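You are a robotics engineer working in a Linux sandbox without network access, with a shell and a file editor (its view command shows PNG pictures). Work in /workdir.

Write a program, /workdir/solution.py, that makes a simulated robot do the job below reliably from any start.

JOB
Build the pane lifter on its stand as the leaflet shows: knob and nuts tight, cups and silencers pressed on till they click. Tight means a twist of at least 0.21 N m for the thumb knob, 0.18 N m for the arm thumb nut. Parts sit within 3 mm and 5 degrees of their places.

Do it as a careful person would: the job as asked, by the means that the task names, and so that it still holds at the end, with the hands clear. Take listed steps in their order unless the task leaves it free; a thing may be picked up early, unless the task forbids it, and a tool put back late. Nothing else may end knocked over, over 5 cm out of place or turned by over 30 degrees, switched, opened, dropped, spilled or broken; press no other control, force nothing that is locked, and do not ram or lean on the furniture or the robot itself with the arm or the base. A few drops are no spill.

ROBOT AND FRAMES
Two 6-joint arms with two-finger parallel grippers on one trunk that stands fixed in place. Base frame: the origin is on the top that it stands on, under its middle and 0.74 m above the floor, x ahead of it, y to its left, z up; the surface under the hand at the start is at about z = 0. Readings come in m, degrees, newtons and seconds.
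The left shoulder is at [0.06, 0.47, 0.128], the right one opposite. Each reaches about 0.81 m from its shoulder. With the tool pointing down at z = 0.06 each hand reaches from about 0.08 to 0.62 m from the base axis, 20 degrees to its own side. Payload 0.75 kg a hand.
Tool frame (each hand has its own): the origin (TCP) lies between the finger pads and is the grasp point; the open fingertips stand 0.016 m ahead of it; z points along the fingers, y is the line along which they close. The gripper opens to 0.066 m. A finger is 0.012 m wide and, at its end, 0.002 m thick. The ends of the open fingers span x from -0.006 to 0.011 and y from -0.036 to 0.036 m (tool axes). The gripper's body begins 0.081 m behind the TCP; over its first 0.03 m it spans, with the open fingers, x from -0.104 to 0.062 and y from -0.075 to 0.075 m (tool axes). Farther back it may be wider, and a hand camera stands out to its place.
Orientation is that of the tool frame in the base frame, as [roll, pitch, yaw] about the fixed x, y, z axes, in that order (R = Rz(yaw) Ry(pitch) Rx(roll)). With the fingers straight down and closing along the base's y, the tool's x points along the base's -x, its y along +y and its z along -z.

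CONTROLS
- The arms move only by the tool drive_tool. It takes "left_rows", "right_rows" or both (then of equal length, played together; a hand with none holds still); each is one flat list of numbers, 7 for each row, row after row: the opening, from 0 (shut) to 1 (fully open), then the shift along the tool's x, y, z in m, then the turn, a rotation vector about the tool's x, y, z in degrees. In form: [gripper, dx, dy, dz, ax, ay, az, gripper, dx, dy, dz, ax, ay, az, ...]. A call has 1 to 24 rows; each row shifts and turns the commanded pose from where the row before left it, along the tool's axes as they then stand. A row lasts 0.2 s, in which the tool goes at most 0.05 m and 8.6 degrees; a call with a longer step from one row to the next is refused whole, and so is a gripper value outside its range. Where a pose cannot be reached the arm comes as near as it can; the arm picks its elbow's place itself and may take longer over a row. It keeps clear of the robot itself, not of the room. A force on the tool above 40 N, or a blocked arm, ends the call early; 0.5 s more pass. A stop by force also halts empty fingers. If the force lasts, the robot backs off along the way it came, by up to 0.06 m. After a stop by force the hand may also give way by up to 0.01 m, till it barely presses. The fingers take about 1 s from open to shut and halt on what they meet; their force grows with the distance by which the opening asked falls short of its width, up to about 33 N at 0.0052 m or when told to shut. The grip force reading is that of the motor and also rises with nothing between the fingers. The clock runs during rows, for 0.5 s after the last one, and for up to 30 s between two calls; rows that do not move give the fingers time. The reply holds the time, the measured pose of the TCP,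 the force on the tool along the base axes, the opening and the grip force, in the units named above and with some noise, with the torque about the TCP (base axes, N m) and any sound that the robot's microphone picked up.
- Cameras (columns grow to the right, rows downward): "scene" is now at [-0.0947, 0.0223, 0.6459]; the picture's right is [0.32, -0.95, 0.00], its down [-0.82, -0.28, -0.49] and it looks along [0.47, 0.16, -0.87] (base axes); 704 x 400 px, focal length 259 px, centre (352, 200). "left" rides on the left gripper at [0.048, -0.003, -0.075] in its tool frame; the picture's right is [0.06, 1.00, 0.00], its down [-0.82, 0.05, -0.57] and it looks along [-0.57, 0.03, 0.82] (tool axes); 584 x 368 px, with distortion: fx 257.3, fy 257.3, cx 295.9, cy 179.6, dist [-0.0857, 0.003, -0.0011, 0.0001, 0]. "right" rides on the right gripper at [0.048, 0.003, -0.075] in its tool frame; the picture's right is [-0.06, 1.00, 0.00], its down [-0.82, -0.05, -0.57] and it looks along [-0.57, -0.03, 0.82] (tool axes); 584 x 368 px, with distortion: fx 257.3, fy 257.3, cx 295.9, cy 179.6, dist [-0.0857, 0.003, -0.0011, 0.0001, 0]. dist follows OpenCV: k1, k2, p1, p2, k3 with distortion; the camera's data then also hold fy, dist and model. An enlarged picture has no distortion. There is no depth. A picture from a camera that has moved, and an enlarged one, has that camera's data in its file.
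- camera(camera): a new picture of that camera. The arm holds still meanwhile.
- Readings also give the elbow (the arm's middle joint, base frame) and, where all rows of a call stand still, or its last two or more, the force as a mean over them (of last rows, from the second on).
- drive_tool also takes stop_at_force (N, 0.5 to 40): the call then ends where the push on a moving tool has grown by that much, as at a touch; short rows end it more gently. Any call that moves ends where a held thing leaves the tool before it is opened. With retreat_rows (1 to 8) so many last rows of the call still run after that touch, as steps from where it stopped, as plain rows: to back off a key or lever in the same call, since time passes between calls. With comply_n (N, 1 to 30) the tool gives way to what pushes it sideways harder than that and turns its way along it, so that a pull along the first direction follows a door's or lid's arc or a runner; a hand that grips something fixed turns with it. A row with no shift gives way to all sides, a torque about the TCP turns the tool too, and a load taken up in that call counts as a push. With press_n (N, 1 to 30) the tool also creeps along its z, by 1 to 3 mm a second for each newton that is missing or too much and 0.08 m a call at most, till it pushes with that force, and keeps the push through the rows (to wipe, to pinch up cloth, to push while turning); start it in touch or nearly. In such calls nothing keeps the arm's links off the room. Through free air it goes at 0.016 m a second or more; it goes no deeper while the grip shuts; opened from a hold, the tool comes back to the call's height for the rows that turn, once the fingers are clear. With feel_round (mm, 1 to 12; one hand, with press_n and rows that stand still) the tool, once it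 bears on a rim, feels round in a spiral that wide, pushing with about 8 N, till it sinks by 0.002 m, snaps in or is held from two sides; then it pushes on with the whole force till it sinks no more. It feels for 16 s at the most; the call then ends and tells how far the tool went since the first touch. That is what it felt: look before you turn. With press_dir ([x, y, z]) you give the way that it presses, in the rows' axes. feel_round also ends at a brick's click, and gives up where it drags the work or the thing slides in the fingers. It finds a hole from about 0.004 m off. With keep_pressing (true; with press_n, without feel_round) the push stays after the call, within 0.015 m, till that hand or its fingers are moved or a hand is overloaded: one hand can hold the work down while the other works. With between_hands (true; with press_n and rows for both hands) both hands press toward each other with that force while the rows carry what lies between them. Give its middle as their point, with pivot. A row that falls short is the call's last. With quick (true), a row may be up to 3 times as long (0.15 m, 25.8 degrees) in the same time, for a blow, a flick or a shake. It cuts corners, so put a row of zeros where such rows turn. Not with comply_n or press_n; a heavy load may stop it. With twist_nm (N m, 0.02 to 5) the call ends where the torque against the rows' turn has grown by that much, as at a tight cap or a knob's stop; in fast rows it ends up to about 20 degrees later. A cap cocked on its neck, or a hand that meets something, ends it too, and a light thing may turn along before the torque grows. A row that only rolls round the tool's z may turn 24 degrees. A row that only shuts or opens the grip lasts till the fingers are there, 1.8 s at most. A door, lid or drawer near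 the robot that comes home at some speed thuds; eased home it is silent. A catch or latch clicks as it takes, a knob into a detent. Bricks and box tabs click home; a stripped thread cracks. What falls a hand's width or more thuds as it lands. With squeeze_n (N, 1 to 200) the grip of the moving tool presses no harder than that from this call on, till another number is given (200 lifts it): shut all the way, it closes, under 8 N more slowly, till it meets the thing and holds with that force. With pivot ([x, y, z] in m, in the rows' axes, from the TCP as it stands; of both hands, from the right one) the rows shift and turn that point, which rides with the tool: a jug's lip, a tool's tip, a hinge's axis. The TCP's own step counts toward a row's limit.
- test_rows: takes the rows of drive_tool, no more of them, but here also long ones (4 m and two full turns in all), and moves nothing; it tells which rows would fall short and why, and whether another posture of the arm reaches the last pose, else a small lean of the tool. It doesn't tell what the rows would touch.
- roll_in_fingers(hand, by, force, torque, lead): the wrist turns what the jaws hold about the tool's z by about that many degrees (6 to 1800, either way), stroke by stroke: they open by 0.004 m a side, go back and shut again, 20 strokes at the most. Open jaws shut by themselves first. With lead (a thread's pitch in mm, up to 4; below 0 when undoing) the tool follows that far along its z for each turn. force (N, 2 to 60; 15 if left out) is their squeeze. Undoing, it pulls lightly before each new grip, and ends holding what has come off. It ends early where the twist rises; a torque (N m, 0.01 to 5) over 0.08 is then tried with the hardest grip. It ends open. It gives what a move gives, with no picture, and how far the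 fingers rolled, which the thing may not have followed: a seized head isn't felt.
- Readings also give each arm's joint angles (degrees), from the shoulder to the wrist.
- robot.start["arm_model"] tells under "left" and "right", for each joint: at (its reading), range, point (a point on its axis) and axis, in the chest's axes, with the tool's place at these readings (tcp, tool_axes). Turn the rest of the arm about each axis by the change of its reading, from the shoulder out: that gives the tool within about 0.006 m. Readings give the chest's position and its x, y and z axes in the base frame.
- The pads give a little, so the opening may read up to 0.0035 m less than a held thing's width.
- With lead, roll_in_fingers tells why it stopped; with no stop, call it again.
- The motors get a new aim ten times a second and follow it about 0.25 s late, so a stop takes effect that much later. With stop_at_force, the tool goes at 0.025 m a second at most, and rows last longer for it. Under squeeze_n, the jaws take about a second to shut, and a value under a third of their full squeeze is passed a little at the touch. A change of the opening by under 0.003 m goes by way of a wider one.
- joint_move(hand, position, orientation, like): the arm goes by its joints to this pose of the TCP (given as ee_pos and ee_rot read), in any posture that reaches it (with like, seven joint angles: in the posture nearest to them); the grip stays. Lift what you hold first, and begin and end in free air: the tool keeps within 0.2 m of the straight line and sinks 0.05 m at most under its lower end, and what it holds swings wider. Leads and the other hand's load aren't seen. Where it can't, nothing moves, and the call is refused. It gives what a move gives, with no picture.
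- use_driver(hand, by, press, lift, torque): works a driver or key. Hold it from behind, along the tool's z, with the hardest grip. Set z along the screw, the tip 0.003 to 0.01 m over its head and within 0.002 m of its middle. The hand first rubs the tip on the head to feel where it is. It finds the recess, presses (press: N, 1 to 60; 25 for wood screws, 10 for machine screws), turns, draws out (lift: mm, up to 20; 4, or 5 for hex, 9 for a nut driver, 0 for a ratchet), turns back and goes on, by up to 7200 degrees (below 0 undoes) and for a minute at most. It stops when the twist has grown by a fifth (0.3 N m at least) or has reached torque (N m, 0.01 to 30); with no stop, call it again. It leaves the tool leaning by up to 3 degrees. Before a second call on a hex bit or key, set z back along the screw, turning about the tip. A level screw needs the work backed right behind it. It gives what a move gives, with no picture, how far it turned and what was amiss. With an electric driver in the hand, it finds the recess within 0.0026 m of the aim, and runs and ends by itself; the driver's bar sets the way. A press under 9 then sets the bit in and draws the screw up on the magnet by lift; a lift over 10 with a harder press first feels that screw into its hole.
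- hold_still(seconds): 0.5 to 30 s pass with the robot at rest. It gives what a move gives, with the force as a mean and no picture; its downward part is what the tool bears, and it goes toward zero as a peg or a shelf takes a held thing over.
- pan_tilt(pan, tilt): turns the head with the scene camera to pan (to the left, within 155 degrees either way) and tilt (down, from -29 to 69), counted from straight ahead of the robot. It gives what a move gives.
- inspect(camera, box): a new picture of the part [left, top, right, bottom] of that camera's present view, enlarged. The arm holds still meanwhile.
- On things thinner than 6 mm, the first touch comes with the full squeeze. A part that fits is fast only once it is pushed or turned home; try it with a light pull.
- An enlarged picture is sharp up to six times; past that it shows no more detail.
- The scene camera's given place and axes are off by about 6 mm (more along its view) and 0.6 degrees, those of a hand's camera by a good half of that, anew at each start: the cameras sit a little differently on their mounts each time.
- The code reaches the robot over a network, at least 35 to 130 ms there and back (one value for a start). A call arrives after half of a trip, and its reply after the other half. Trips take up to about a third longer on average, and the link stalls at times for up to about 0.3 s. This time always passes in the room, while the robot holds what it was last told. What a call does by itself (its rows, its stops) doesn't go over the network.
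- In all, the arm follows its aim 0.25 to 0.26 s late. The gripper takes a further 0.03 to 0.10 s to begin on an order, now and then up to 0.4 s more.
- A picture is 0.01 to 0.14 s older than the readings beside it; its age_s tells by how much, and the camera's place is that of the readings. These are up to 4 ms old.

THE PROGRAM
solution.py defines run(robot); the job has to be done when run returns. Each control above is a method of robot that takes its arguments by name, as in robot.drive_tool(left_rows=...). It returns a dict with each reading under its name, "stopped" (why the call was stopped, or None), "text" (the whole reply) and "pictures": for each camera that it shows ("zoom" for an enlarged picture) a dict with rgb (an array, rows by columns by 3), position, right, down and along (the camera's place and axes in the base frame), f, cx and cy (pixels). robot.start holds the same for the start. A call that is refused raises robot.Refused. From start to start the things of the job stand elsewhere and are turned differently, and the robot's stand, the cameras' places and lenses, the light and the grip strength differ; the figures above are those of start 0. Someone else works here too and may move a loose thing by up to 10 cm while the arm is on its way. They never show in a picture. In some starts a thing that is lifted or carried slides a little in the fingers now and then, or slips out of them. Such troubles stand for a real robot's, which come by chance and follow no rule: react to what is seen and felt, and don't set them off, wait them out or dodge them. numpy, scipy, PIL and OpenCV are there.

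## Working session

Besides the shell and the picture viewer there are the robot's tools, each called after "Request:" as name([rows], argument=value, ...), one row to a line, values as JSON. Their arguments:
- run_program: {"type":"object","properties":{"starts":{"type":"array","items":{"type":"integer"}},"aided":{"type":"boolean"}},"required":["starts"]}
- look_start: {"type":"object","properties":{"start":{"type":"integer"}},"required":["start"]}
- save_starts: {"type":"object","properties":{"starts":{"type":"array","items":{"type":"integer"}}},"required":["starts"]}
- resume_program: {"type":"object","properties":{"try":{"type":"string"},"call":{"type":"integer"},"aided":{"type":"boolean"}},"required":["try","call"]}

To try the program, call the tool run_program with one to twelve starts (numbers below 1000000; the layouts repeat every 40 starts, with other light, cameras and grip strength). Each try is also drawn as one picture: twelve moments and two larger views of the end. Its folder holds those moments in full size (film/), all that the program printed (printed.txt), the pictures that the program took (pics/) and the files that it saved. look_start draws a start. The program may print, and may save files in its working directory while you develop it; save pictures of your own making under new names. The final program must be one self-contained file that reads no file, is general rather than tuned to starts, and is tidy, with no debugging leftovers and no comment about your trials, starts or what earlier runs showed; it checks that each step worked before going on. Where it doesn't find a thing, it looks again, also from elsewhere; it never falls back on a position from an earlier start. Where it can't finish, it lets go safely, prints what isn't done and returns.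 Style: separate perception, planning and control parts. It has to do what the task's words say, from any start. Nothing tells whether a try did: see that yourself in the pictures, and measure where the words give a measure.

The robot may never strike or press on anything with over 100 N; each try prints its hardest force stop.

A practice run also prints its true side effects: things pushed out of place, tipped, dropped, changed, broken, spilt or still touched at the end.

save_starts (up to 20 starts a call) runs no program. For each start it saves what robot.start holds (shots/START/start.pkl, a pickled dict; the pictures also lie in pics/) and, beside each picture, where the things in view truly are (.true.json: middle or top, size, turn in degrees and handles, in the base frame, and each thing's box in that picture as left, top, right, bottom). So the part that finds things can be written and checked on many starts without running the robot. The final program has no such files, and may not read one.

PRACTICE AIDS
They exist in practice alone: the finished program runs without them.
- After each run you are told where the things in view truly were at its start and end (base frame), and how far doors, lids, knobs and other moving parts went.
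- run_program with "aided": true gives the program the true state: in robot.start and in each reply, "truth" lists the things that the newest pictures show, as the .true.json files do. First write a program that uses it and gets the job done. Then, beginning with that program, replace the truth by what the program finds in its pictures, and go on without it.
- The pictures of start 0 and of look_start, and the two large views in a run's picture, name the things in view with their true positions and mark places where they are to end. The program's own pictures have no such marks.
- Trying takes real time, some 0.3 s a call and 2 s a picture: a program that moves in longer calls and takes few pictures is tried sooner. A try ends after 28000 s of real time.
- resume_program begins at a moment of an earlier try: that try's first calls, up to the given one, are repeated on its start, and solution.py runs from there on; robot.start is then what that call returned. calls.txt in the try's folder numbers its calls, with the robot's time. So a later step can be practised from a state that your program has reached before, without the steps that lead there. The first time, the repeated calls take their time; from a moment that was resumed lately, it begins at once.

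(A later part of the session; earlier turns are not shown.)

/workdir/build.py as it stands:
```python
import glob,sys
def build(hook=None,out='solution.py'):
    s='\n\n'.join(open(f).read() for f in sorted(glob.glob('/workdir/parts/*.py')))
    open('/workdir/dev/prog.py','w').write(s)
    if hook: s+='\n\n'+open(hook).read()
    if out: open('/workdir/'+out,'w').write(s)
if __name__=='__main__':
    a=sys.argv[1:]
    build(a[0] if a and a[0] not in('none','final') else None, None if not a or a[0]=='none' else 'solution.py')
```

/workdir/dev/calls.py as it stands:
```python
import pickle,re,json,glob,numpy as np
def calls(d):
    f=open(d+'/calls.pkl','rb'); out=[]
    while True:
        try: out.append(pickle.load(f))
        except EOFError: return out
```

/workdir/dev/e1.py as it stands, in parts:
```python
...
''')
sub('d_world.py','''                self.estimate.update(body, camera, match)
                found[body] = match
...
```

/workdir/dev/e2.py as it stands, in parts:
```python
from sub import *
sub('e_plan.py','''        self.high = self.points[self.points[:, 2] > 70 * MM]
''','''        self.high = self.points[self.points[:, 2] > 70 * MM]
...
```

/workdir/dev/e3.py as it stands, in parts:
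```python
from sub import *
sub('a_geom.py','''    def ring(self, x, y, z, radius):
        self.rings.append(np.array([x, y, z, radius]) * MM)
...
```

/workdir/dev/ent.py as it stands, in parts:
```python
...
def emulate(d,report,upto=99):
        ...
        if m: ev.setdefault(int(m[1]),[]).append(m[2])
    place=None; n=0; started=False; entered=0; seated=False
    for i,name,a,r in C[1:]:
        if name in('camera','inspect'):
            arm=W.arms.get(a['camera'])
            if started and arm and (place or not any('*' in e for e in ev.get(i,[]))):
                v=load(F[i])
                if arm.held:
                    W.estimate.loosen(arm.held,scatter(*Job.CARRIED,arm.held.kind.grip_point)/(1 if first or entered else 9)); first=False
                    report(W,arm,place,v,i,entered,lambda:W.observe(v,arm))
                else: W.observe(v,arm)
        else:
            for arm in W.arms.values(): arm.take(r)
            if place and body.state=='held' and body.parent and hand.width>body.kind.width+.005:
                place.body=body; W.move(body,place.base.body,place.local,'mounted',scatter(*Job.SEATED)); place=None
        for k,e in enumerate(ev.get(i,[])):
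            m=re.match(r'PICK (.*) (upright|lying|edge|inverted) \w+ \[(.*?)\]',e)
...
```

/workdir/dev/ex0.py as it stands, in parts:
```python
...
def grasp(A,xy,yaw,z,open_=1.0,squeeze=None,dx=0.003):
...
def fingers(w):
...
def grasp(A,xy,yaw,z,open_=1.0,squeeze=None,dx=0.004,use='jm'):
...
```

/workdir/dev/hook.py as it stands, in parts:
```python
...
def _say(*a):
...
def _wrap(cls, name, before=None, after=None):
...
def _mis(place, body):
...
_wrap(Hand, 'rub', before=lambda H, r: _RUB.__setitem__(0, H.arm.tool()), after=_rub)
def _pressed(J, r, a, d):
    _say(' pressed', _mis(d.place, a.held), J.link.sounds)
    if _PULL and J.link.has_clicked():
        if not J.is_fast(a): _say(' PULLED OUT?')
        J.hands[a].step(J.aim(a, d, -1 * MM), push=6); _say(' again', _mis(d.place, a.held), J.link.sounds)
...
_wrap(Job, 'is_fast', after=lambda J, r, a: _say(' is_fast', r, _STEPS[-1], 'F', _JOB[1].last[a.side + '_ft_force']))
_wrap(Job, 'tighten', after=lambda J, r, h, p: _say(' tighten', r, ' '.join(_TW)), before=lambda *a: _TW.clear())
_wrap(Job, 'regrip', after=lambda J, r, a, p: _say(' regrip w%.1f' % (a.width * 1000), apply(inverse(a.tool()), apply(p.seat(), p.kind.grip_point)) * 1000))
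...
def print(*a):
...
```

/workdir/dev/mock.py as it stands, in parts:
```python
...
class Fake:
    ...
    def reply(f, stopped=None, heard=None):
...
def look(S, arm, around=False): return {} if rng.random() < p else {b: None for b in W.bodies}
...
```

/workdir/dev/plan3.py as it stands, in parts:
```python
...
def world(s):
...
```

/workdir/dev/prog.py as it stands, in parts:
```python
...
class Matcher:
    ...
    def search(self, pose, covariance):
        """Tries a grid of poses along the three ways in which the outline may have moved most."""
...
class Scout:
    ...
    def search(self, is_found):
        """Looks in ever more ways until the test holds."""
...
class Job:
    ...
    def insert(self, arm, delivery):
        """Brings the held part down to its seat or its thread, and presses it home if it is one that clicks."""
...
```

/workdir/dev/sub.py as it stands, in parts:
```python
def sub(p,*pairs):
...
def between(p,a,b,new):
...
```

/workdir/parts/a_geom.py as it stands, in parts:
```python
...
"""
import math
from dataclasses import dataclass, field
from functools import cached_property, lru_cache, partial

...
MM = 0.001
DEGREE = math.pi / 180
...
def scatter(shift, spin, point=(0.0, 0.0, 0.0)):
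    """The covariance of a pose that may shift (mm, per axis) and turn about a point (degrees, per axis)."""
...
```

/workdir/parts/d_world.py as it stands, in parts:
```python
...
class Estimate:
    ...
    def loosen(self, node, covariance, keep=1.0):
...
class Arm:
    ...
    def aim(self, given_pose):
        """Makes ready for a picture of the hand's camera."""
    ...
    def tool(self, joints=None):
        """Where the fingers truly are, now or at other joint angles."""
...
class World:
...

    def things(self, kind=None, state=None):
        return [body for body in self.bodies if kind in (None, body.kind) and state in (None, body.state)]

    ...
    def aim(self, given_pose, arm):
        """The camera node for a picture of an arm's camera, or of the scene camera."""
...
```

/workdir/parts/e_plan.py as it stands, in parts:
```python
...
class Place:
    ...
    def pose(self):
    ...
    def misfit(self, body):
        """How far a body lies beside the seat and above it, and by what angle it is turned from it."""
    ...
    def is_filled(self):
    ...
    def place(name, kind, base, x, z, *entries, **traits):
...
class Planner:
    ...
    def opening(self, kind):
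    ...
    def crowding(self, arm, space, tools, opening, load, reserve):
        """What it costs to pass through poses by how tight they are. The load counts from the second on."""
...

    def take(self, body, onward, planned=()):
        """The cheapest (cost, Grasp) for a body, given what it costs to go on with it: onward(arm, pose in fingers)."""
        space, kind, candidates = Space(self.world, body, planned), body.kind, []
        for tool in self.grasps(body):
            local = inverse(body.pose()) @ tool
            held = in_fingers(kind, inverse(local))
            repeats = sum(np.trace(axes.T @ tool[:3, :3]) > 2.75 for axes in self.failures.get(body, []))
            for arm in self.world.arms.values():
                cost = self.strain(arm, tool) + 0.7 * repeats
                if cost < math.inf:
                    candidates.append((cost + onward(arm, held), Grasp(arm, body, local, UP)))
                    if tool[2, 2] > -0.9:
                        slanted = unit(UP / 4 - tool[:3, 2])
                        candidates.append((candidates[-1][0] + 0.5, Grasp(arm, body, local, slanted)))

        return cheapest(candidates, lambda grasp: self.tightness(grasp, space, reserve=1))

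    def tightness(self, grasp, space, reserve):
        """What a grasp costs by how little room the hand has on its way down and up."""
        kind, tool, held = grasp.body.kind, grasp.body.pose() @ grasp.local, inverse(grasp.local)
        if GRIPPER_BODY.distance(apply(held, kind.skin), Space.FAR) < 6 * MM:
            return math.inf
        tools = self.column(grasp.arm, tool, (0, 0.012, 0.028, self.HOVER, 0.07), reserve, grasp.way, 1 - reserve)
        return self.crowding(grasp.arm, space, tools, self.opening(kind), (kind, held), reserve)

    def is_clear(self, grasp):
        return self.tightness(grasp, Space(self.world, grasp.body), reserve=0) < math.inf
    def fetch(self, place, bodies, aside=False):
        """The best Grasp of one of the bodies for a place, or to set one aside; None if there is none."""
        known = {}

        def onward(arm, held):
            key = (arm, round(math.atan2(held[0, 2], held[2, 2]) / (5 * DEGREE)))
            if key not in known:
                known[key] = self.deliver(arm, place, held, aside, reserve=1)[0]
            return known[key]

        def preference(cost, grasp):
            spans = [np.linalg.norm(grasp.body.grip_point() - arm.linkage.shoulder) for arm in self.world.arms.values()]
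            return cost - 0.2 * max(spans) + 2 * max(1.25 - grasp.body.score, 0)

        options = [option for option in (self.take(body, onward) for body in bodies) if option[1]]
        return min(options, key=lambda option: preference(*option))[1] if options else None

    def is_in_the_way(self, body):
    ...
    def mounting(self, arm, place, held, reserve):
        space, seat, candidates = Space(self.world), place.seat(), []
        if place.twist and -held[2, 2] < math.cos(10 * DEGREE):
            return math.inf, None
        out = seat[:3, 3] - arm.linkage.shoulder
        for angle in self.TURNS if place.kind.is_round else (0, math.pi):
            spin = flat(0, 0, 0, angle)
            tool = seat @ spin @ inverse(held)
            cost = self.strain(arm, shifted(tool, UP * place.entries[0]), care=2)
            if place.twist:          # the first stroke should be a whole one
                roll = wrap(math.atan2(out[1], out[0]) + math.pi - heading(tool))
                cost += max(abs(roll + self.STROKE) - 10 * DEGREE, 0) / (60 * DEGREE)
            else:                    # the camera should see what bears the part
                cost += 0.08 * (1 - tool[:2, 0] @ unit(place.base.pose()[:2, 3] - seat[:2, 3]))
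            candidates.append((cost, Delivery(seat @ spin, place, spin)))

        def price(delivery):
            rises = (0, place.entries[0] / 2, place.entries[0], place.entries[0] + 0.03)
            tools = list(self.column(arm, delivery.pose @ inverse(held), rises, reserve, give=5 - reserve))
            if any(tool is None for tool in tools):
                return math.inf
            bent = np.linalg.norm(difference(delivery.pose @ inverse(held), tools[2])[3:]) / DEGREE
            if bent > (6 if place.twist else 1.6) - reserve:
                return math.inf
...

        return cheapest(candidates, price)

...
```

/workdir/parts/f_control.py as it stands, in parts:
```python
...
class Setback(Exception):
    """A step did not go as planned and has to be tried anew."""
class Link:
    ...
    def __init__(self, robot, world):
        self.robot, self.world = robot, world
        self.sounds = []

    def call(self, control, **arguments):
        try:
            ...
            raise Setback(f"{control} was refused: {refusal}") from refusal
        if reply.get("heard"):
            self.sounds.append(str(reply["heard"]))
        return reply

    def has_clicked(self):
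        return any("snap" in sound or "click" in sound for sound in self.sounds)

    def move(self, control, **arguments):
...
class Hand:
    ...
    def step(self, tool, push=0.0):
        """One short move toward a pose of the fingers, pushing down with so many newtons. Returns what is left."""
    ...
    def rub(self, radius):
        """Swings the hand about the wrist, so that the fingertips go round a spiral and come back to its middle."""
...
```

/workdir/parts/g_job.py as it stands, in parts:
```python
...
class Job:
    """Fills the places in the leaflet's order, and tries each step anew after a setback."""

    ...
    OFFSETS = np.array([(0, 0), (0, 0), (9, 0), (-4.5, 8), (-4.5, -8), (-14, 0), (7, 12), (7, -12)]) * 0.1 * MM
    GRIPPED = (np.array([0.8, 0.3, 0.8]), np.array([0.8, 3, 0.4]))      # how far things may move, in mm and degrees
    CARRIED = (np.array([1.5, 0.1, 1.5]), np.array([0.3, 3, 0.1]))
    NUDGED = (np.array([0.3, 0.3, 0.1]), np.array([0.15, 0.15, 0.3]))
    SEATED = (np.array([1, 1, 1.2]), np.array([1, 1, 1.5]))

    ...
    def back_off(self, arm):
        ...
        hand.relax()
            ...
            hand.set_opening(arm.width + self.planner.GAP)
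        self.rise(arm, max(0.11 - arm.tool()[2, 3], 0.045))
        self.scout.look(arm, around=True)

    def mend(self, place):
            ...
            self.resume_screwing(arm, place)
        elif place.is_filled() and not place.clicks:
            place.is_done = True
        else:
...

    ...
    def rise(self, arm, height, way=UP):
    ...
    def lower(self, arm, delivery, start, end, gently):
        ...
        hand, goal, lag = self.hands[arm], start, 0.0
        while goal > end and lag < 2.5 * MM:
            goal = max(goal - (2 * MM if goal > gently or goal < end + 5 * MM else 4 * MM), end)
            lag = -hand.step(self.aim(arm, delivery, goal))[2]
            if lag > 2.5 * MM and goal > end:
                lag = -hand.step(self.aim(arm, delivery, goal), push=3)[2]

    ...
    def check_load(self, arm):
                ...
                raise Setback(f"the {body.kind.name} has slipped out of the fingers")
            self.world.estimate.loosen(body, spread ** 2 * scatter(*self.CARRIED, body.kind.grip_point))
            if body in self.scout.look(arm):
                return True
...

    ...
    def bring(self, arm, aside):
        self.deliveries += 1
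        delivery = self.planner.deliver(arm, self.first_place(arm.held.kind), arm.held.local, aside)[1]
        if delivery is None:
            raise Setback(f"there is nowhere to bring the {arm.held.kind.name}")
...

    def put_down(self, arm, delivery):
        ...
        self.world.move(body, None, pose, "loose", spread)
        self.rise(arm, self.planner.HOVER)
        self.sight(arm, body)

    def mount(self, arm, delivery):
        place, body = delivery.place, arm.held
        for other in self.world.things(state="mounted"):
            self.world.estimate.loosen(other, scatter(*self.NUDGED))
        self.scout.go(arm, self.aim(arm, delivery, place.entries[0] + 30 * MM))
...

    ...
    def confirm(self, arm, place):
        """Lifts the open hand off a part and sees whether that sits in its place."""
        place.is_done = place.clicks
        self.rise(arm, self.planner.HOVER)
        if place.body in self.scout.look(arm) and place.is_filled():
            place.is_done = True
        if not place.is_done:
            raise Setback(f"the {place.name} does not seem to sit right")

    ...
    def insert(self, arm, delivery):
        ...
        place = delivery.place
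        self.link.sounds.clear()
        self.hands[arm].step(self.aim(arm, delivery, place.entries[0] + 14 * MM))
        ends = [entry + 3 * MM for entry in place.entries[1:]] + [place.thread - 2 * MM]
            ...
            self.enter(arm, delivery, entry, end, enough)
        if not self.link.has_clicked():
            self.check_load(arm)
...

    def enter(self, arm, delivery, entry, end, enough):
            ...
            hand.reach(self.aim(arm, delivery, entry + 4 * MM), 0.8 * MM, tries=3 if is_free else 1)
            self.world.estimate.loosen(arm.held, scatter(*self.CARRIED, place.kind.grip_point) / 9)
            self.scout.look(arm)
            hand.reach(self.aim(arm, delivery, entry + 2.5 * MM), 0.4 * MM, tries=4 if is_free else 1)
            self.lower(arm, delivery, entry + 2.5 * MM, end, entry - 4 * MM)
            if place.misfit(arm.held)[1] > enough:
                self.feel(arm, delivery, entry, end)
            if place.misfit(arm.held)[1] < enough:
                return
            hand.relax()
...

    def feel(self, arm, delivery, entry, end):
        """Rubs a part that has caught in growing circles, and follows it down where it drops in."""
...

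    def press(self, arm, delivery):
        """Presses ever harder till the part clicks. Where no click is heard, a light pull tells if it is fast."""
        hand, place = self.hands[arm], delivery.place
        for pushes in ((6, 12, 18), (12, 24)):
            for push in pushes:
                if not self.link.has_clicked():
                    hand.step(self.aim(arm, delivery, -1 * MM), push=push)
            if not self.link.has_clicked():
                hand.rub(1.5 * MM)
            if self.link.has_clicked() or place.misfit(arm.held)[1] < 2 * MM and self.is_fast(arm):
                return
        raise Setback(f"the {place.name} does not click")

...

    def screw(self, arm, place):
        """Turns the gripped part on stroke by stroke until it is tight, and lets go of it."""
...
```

View /tmp/m.png

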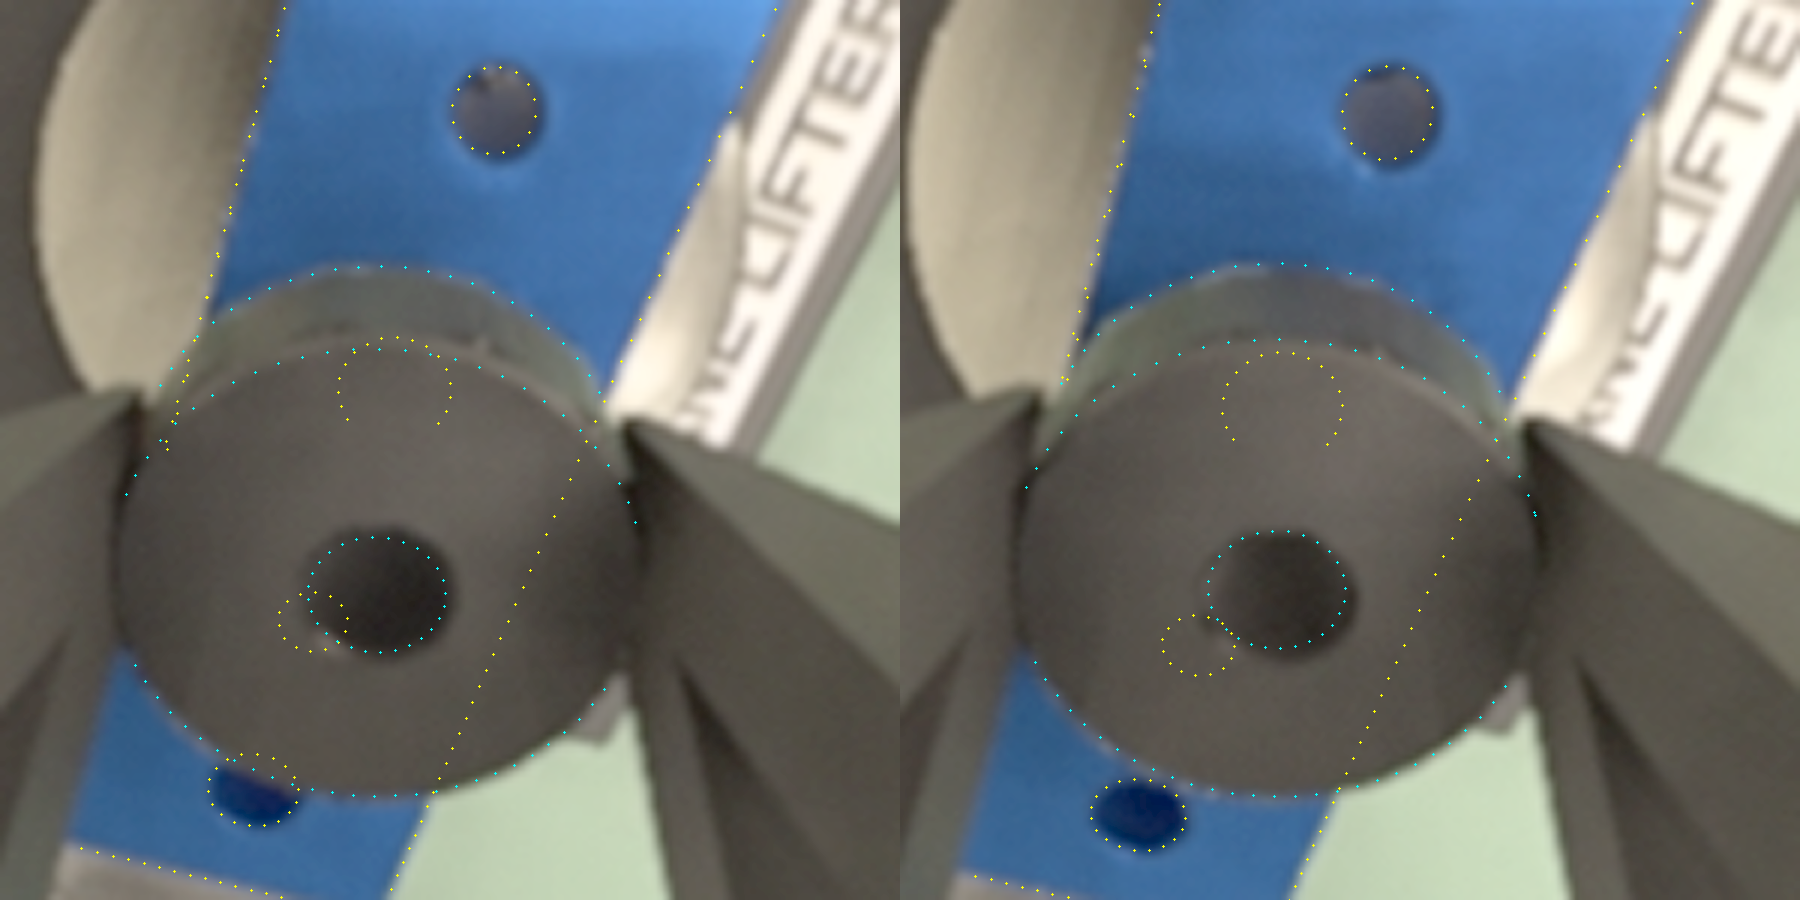

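```bash
cd /workdir/runs; python3 - <<'E'
import re,collections,numpy as np
D=collections.defaultdict(list)
for s in (2,4,5,6,7):
    k=None
    for l in open(f'036_start{s}/log.txt'):
        m=re.search(r'PICK (.*) (upright|lying).* lean (\d+)',l)
        if m: k=m[1]; lean=int(m[3]); seq=[]; D[k].append(seq)
        if ' lower ' in l: k=None
        m=re.search(r'held \[ *(\S+) +(\S+) +(\S+?) *\] (\S+)',l)
        if m and k: p=float(m[4]); seq.append((float(m[1]),float(m[3]),p-round(p/15)*15,lean))
for k,v in D.items():
    v=[x for x in v if len(x)>1]; a=np.array([x[0] for x in v]); b=np.array([x[1] for x in v]); z=a[:,3]==0
    print(k,len(v),'pitch1',np.round(a[:,2],0).astype(int),'d21 sd %.1f'%np.std(b[:,2]-a[:,2]),'x %.1f±%.1f z %.1f±%.1f'%(a[z,0].mean(),a[z,0].std(),a[z,1].mean(),a[z,1].std()))
E
```

```text
suction cup 22 pitch1 [-1  1 -1 -1  2  0 -2  1  1  0 -1  2  0 -1  0 -1  0 -1 -1  2 -1 -2] d21 sd 0.4 x 3.9±1.0 z -4.9±0.4
main beam 5 pitch1 [0 2 3 0 2] d21 sd 0.0 x 3.9±1.0 z 11.1±0.5
ejector 5 pitch1 [0 0 0 0 0] d21 sd 0.2 x 2.6±0.6 z 11.1±0.8
thumb knob 6 pitch1 [ 2  2  1  0 -1 -1] d21 sd 1.2 x 1.0±0.9 z 12.1±0.5
cross arm 13 pitch1 [ 0  0  0 -2  0 -1  0 -1  0  0 -1 -1  1] d21 sd 0.2 x 2.4±0.8 z 13.9±0.7
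thumb nut 14 pitch1 [ 4  5 -5  5  4 -1 -1  0  5 -3  0  0  5 -1] d21 sd 0.8 x 1.1±0.6 z 11.9±1.0
silencer 13 pitch1 [ 1  1  3 -7  4  0  0  1  2  0  2  1  0] d21 sd 0.4 x 3.5±0.8 z 12.0±0.7
sleeve 20 pitch1 [-1  1  1  0 -1  1 -1  0 -1  1  0  1 -1  0 -1  1 -2 -1 -1  0] d21 sd 0.3 x 3.3±0.9 z 12.6±0.7
```

```bash
cd /workdir/runs; awk '{c=substr($2,2)+0} c>=686 && c<=722' 036_start7/log.txt | cut -c1-150; echo; awk '{c=substr($2,2)+0} c>=618 && c<=640 || c>=716 && c<=790' 036_start2/log.txt | cut -c1-150
```

```text
1047s c688  look l F0.96 arm^0.93 bea^0.93 sta0.89 eje^0.93 sil^0.88 kno^0.89 
1047s c688 DONE left silencer aside 0.3 h 0.8 ang 0.5
1047s c688 PICK silencer upright right [ 342.4 -422.9   19.5] lean 0  cpu 94
1061s c691  look r F0.97 hol0.98 sil0.98 sle0.95 
1064s c695  look r F0.97 hol0.76 sil1.00 sle0.88 
1065s c696  reach 0.5/0.2
1068s c699 MOUNT right silencer right [359.6  -6.   74.6]
1077s c702  look r arm^0.83 bea^1.00 sta0.95 eje^0.91 kno^0.83 nut^1.00 cup0.95 held [ 2.8  0.  12.2] -0.0 rx0.0 w14.5
1077s c703  look r arm^0.87 bea^0.95 sta0.94 eje^0.96 kno^0.80 nut^1.00 cup0.95 held [ 2.8  0.  12.2] -0.0 rx0.0 w14.5
1077s c703 ## Setback: the silencer cannot be made out in the fingers
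1080s c706  look r sil*0.67 arm^0.87 bea^0.82 sta0.94 eje^0.96 kno^0.84 cup0.95 held [ 2.5  0.1 12.6] 0.3 rx0.3 w14.5
1080s c706 MOUNT right silencer right [359.5  -5.9  74.7]
1084s c708  look r sil*0.65 arm^0.95 sta0.97 eje^0.95 kno^0.75 hol1.00 nut^1.00 held [ 2.7  0.  12.4] 0.7 rx0.2 w14.5
1086s c710  reach 0.8/-0.0
1086s c711  look r sil*0.69 sta0.97 eje^0.89 kno^0.75 nut^0.84 cup0.94 sle1.00 held [ 2.9  0.  11.9] 1.2 rx0.2 w14.5
1089s c715  reach 0.9/0.8 0.5/-0.2 0.7/0.2 1.4/0.7
1094s c720 HEARD snap
1094s c721 HEARD pop
1094s c721  lower 11.7 -> -2.0: 1.3/-4.1 1.1/-1.7 1.1/0.6 1.1/-1.2 1.4/1.0 1.1/3.4 aside 1.4 h 1.4 ang 0.6 v [1.4 0.2] F [-4.4, -5.1, 2.0]
1094s c721  entered silencer aside 1.4 h 1.4 ang 0.6 v [1.4 0.2] st 0.946
1094s c721  pressed aside 1.4 h 1.4 ang 0.6 ['snap', 'pop']

915s c620  look l F0.98 arm^0.95 bea^0.91 sta0.90 eje^0.97 sil^0.93 kno^0.77 
915s c620 DONE left silencer aside 0.3 h 0.7 ang 0.3
915s c620 PICK silencer upright right [ 492.3 -304.4   19.5] lean 30  cpu 93
927s c623  forget silencer loose [ 492.2 -304.4   19.5]
927s c623  look r F1.00 hol0.80 
927s c623 ## Setback: the silencer is not as it was seen
929s c626  look r F1.00 hol0.79 
934s c629  look s bea^0.81 sta0.78 arm^0.88 arm^0.81 eje^0.86 hol0.95 cup1.00 
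934s c630  look s bea^0.88 sta0.99 arm^0.90 arm^0.88 eje^0.98 cup0.92 cup0.94 
934s c631  look s arm^0.91 hol0.83 bea^0.87 cup0.96 cup0.96 cup0.96 nut^0.96 
934s c631  add silencer lying [ 563.8 -290.7]
934s c632  look s bea^0.84 sta0.98 arm^0.92 arm^0.88 eje^0.96 cup0.90 cup0.96 
934s c633  look s arm^0.91 bea^0.80 cup0.94 cup0.92 sle1.00 sle1.00 
934s c633 PICK silencer lying right [ 563.9 -290.5    7.9] lean 0  cpu 98
945s c636  look r F1.00 hol0.66 sil0.86 
945s c636 ## Setback: the way to the silencer is not clear
948s c639  look r F1.00 hol0.82 sil0.80 
948s c639 PICK silencer lying right [ 564.3 -290.6    7.9] lean 0  cpu 101
1052s c719  reach 1.3/0.1 0.6/-0.3 0.5/-0.1 0.2/-0.6
1057s c725  lower 11.7 -> -2.0: 0.3/0.3 0.4/0.9 0.3/0.7 0.7/0.6 0.7/3.2 0.8/3.1 aside 1.0 h 2.8 ang 0.4 v [-0.   0.9] F [1.9, -5.3, 10.0]
1057s c725  entered silencer aside 1.0 h 2.8 ang 0.4 v [-0.   0.9] st 0.884
1057s c726  look l sil*0.98 bea^0.78 arm^0.83 sta0.96 eje^0.97 arm^0.77 kno^0.87 held [ 6.9 -0.  11.3] -51.1 rx0.3 w14.5
1065s c730  rub 1.5 d [-0.1 -0.1 -0. ] F [-4.7, 7.9, 18.6]
1072s c733  rub 1.5 d [-0.1 -0.1 -0. ] F [-3.1, 5.2, 18.4]
1073s c734 ## Setback: the right silencer does not click
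1075s c737  look l sil*1.00 bea^0.63 arm^0.69 sta0.98 arm^0.68 eje^0.99 sil^0.91 held [ 6.8 -0.  11.3] -51.3 rx0.2 w14.4
1075s c737 MOUNT right silencer left [356.8  93.6  74.5]
1083s c739  look l sil*0.98 bea^0.69 arm^0.79 sta1.00 eje^0.98 arm^0.85 sil^1.00 held [ 6.8 -0.  11.2] -51.8 rx-0.0 w14.4
1085s c741  reach 0.3/-0.2
1085s c742  look l sil*1.00 bea^0.71 arm^0.80 sta0.98 eje^0.98 arm^0.84 kno^0.85 held [ 6.9 -0.  11. ] -51.8 rx-0.1 w14.4
1086s c743  reach 0.2/1.2
1091s c749  lower 11.7 -> -2.0: 0.4/0.5 0.5/1.3 0.8/1.7 0.6/1.7 0.7/3.2 0.7/3.1 aside 0.9 h 2.8 ang 0.5 v [0.1 0.9] F [0.6, -6.5, 10.3]
1091s c749  entered silencer aside 0.9 h 2.8 ang 0.5 v [0.1 0.9] st 0.884
1091s c750  look l sil*1.00 bea^0.67 arm^0.81 sta0.98 eje^0.95 arm^0.85 kno^0.88 held [ 7.  -0.  11.2] -51.0 rx-0.1 w14.4
1099s c754  rub 1.5 d [-0.1  0.   0.1] F [-1.4, -0.7, 17.6]
1106s c757  rub 1.5 d [-0.1 -0.1 -0. ] F [-4.0, 6.7, 20.1]
1107s c758 ## Setback: the right silencer does not click
1109s c761  look l sil*1.00 bea^0.72 arm^0.70 sta0.97 arm^0.90 eje^0.98 sil^0.95 held [ 6.9 -0.  11.2] -51.3 rx-0.2 w14.4
1109s c761 PUT upright [ 80. 180.]
1126s c764  look l sil*0.93 held [ 6.7 -0.  11.7] -51.2 rx-0.2 w14.4
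1126s c765  look l sil*0.92 held [ 6.6 -0.  11.7] -51.2 rx-0.2 w14.4
1128s c767  reach 0.7/0.4
1132s c772  lower 7.0 -> -3.0: 0.9/-0.3 0.7/-0.4 0.9/0.1 0.6/1.5 0.4/3.3  F [-1.8, 2.9, 16.5]
1135s c776  look l F1.00 sil0.87 
1135s c776 PICK silencer upright left [ 80.  180.4  19.5] lean 0  cpu 135
1146s c779  look l F0.96 sil0.98 sle0.87 
1148s c783  look l F0.99 sil0.97 sle1.00 
1150s c784  reach 0.5/0.2
1153s c787 MOUNT right silencer left [356.8  93.6  74.4]
1161s c790  look l sil*0.69 sta0.97 eje^1.00 hol0.67 kno^0.80 nut^0.90 held [ 3.8  0.  12.8] 4.4 rx-0.9 w14.9
```

```bash
cd /workdir/runs; grep -h HEARD */log.txt | cut -d' ' -f3- | sort | uniq -c; grep -l 'HEARD pop' */log.txt | tr '\n' ' '; python3 - <<'E'
import sys; sys.path.insert(0,'/workdir/dev')
from calls import calls
for c in calls('036_start7'):
    if 715<=c[0]<=724: print(c[0],c[1],c[3].get('right_ee_pos'),c[2].get('position') and [round(x,4) for x in c[2]['position']],c[3].get('right_ft_force'),c[3].get('heard'), c[3]['text'][-90:] if c[3].get('heard') else '')
E
```

```text
     25 HEARD pop
     56 HEARD snap
036_start2/log.txt 036_start4/log.txt 036_start5/log.txt 036_start6/log.txt 036_start7/log.txt 715 joint_move [0.359, -0.0066, 0.116] [0.359, -0.0041, 0.1239] [-9.1, -13.5, -2.9] None 
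716 joint_move [0.3582, -0.0066, 0.1091] [0.3578, -0.0065, 0.121] [7.2, 11.6, 2.8] None 
717 joint_move [0.358, -0.0068, 0.1095] [0.3597, -0.0088, 0.1331] [3.5, 6.3, -6.8] None 
718 joint_move [0.3581, -0.0067, 0.1099] [0.3603, -0.0079, 0.1312] [12.9, 23.1, 1.7] None 
719 joint_move [0.3582, -0.0068, 0.1061] [0.3602, -0.0081, 0.1114] [-6.2, -10.7, -2.4] None 
720 joint_move [0.3583, -0.0064, 0.1043] [0.3603, -0.0077, 0.1252] [13.6, 22.4, 0.0] snap [1.0, 0.0, 0.0], [0.0, 1.0, 0.0], [0.0, 0.0, 1.0]]
head pan, tilt: [0.1, 58.1]
heard: snap
721 joint_move [0.3582, -0.0067, 0.105] [0.3612, -0.0063, 0.1101] [-4.4, -5.1, 2.0] pop [[1.0, 0.0, 0.0], [0.0, 1.0, 0.0], [0.0, 0.0, 1.0]]
head pan, tilt: [0.1, 58.1]
heard: pop
722 joint_move [0.3583, -0.0065, 0.1051] [0.3593, -0.0049, 0.1203] [4.7, 7.5, 0.6] None 
723 joint_move [0.3587, -0.006, 0.1094] [0.3599, -0.004, 0.1269] [1.1, 1.1, -2.3] None 
724 joint_move [0.3587, -0.0062, 0.1042] [0.3596, -0.009, 0.1003] [-0.7, 0.3, 8.8] snap .0, 0.0001], [0.0, 1.0, 0.0], [-0.0001, 0.0, 1.0]]
head pan, tilt: [0.1, 58.1]
heard: snap
```

```bash
cd /workdir/dev; cat > e4.py <<'E'
from sub import *
sub('f_control.py','''        self.sounds = []
''','''        self.has_clicked = False     # whether a part was heard to snap on, and has not popped off since
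''','''        if reply.get("heard"):
            self.sounds.append(str(reply["heard"]))
        return reply

    def has_clicked(self):
        return any("snap" in sound or "click" in sound for sound in self.sounds)
''','''        for sound in re.findall("snap|click|pop", str(reply.get("heard"))):
            self.has_clicked = sound != "pop"
        return reply
''')
sub('a_geom.py','import math\n','import math\nimport re\n')
sub('g_job.py','self.link.has_clicked()','self.link.has_clicked','        self.link.sounds.clear()\n','',
'''        place, body = delivery.place, arm.held
        for other''','''        place, body = delivery.place, arm.held
        self.link.has_clicked = False
        for other''',
'''        while goal > end and lag < 2.5 * MM:
''','''        while goal > end and lag < 2.5 * MM and not self.link.has_clicked:
''','''            if lag > 2.5 * MM and goal > end:
''','''            if lag > 2.5 * MM and goal > end and not self.link.has_clicked:
''','''        self.deliveries += 1
''','''        self.deliveries += 1
        self.link.has_clicked = False
''','''        place, body = delivery.place, arm.held
        self.link.has_clicked = False
''','''        place, body = delivery.place, arm.held
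''','''            if place.misfit(arm.held)[1] > enough:
                self.feel(arm, delivery, entry, end)
            if place.misfit(arm.held)[1] < enough:
''','''            if place.misfit(arm.held)[1] > enough and not self.link.has_clicked:
                self.feel(arm, delivery, entry, end)
            if place.misfit(arm.held)[1] < enough or self.link.has_clicked:
''','''        place.is_done = place.clicks
        self.rise(arm, self.planner.HOVER)
        if place.body in self.scout.look(arm) and place.is_filled():
            place.is_done = True
        if not place.is_done:
''','''        self.rise(arm, self.planner.HOVER)
        is_seen = place.body in self.scout.look(arm)
        place.is_done = self.link.has_clicked if place.clicks else is_seen and place.is_filled()
        if not place.is_done:
''','''        elif place.is_filled() and not place.clicks:
''','''        elif self.link.has_clicked if place.clicks else place.is_filled():
''','''        self.rise(arm, max(0.11 - arm.tool()[2, 3], 0.045))
''','''        if arm.tool()[2, 3] < 0.16:
            self.rise(arm, max(0.11 - arm.tool()[2, 3], 0.045))
''','''    GRIPPED = (np.array([0.8, 0.3, 0.8]), np.array([0.8, 3, 0.4]))      # how far things may move, in mm and degrees
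    CARRIED = (np.array([1.5, 0.1, 1.5]), np.array([0.3, 3, 0.1]))
    NUDGED = (np.array([0.3, 0.3, 0.1]), np.array([0.15, 0.15, 0.3]))
''','''    GRIPPED = (np.array([0.8, 0.3, 0.8]), np.array([0.8, 1, 0.4]))      # how far things may move, in mm and degrees
    NUDGED = (np.array([0.3, 0.3, 0.1]), np.array([0.15, 0.15, 0.3]))
''','''            self.world.estimate.loosen(body, spread ** 2 * scatter(*self.CARRIED, body.kind.grip_point))
''','''            self.world.let_slide(body, spread)
''','''            self.world.estimate.loosen(arm.held, scatter(*self.CARRIED, place.kind.grip_point) / 9)
''','''            self.world.let_slide(arm.held, 0.33)
''')
between('g_job.py','    def press(self','    def screw(self','''    def press(self, arm, delivery):
        """Presses ever harder, with some rubbing in between, till the part clicks."""
        for pushes in ((6, 12, 18), (12, 24)):
            for push in pushes:
                if not self.link.has_clicked:
                    self.hands[arm].step(self.aim(arm, delivery, -1 * MM), push=push)
            if not self.link.has_clicked:
                self.hands[arm].rub(1.5 * MM)
        if not self.link.has_clicked:
            raise Setback(f"the {delivery.place.name} does not click")

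''')
sub('d_world.py','''    def things(self, kind=None''','''    def let_slide(self, body, spread):
        """Allows that a held part has slid and swung a little between the fingers."""
        shift, spin = np.array([1.5, 0.1, 1.5]), np.array([0.3, 1 if body.kind.is_round else 3, 0.1])
        self.estimate.loosen(body, spread ** 2 * scatter(shift, spin, body.kind.grip_point))

    def things(self, kind=None''')
sub('e_plan.py','''        if place.twist and -held[2, 2] < math.cos(10 * DEGREE):
''','''        if -held[2, 2] < math.cos((10 if place.twist else 38 if place.clicks else 90) * DEGREE):
''','''        return self.crowding(grasp.arm, space, tools, self.opening(kind), (kind, held), reserve)

    def is_clear''','''        is_on_pegs = grasp.body.pose()[2, 3] > 45 * MM
        return self.crowding(grasp.arm, space, tools, self.opening(kind), None if is_on_pegs else (kind, held), reserve)

    def is_clear''','''    def take(self, body, onward, planned=()):''','''    def take(self, body, onward, planned=(), reserve=1):''',
'self.tightness(grasp, space, reserve=1))','self.tightness(grasp, space, reserve))',
'''        options = [option for option in (self.take(body, onward) for body in bodies) if option[1]]
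        return min(options, key=lambda option: preference(*option))[1] if options else None
''','''        for reserve in (1, 0.3):
            options = [option for option in (self.take(body, onward, reserve=reserve) for body in bodies) if option[1]]
            if options:
                return min(options, key=lambda option: preference(*option))[1]
        return None
''')
s=open('hook.py').read(); i=s.index('def _pressed'); j=s.index("_wrap(Job, 'tighten'")
s=s[:i]+"_wrap(Job, 'press', after=lambda J, r, a, d: _say(' pressed', _mis(d.place, a.held)))\n"+s[j:]
open('hook.py','w').write(s)
s=open('ent.py').read().replace("W.estimate.loosen(arm.held,scatter(*Job.CARRIED,arm.held.kind.grip_point)/(1 if first or entered else 9))","W.let_slide(arm.held,1 if first or entered else .33)"); open('ent.py','w').write(s)
E
python3 e4.py; cd ..; python3 build.py none; cd dev; export OMP_NUM_THREADS=1; grep -n 'heard\|snap\|pop' mock.py | head; (python3 ent4.py x > a.txt 2>&1 & python3 mock.py 4 0 > b.txt 2>&1; wait); cat a.txt; tail -5 b.txt
```

```text
20:    def reply(f, stopped=None, heard=None):
21:        r = dict(stopped=stopped, heard=heard, time=f.t); f.t += 1
26:            if a.held and a.held.kind in (CUP, SILENCER) and rng.random() < 0.3: r['heard'] = 'snap'
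63:            n = W.add(Body(b.kind, None, T, 'loose', rest), scatter(1, 1)); n.score = 1.5; home[n] = home.pop(b)
x eam0 [-0.2 -0.5  0. ] sd [0.5 0.3] | eam [ 0.4 -0.3 -0. ] sd [0.6 0.5] | tor0 [ 0.3 -0.4  0. ] sd [0.6 0.2] | tor [ 0.6 -0.4 -0.4] sd [0.7 0.4] | nob0 [0.1 0.  0. ] sd [0.4 0.2] | nob [0.4 0.2 7. ] sd [0.5 0.2] | arm0 [-0.3  0.1  0. ] sd [0.5 0.4] | arm [0.2 0.  0.8] sd [0.6 0.2] | nut0 [ 0.4 -0.3  0. ] sd [0.9 0.4] | nut [ 0.7 -0.2  5.9] sd [0.8 0.3] |
done main beam; done ejector; done thumb knob; done left cross arm; done right cross arm; done left thumb nut; done right thumb nut; done left silencer; done right silencer; done far left sleeve; done near left sleeve; done far right sleeve; done near right sleeve; done far left cup; done near left cup; done far right cup; done near right cup; The pane lifter is built.
90.41518831253052 535
```

```bash
cd /workdir; python3 build.py dev/hook.py
```

```text
(no output)
```

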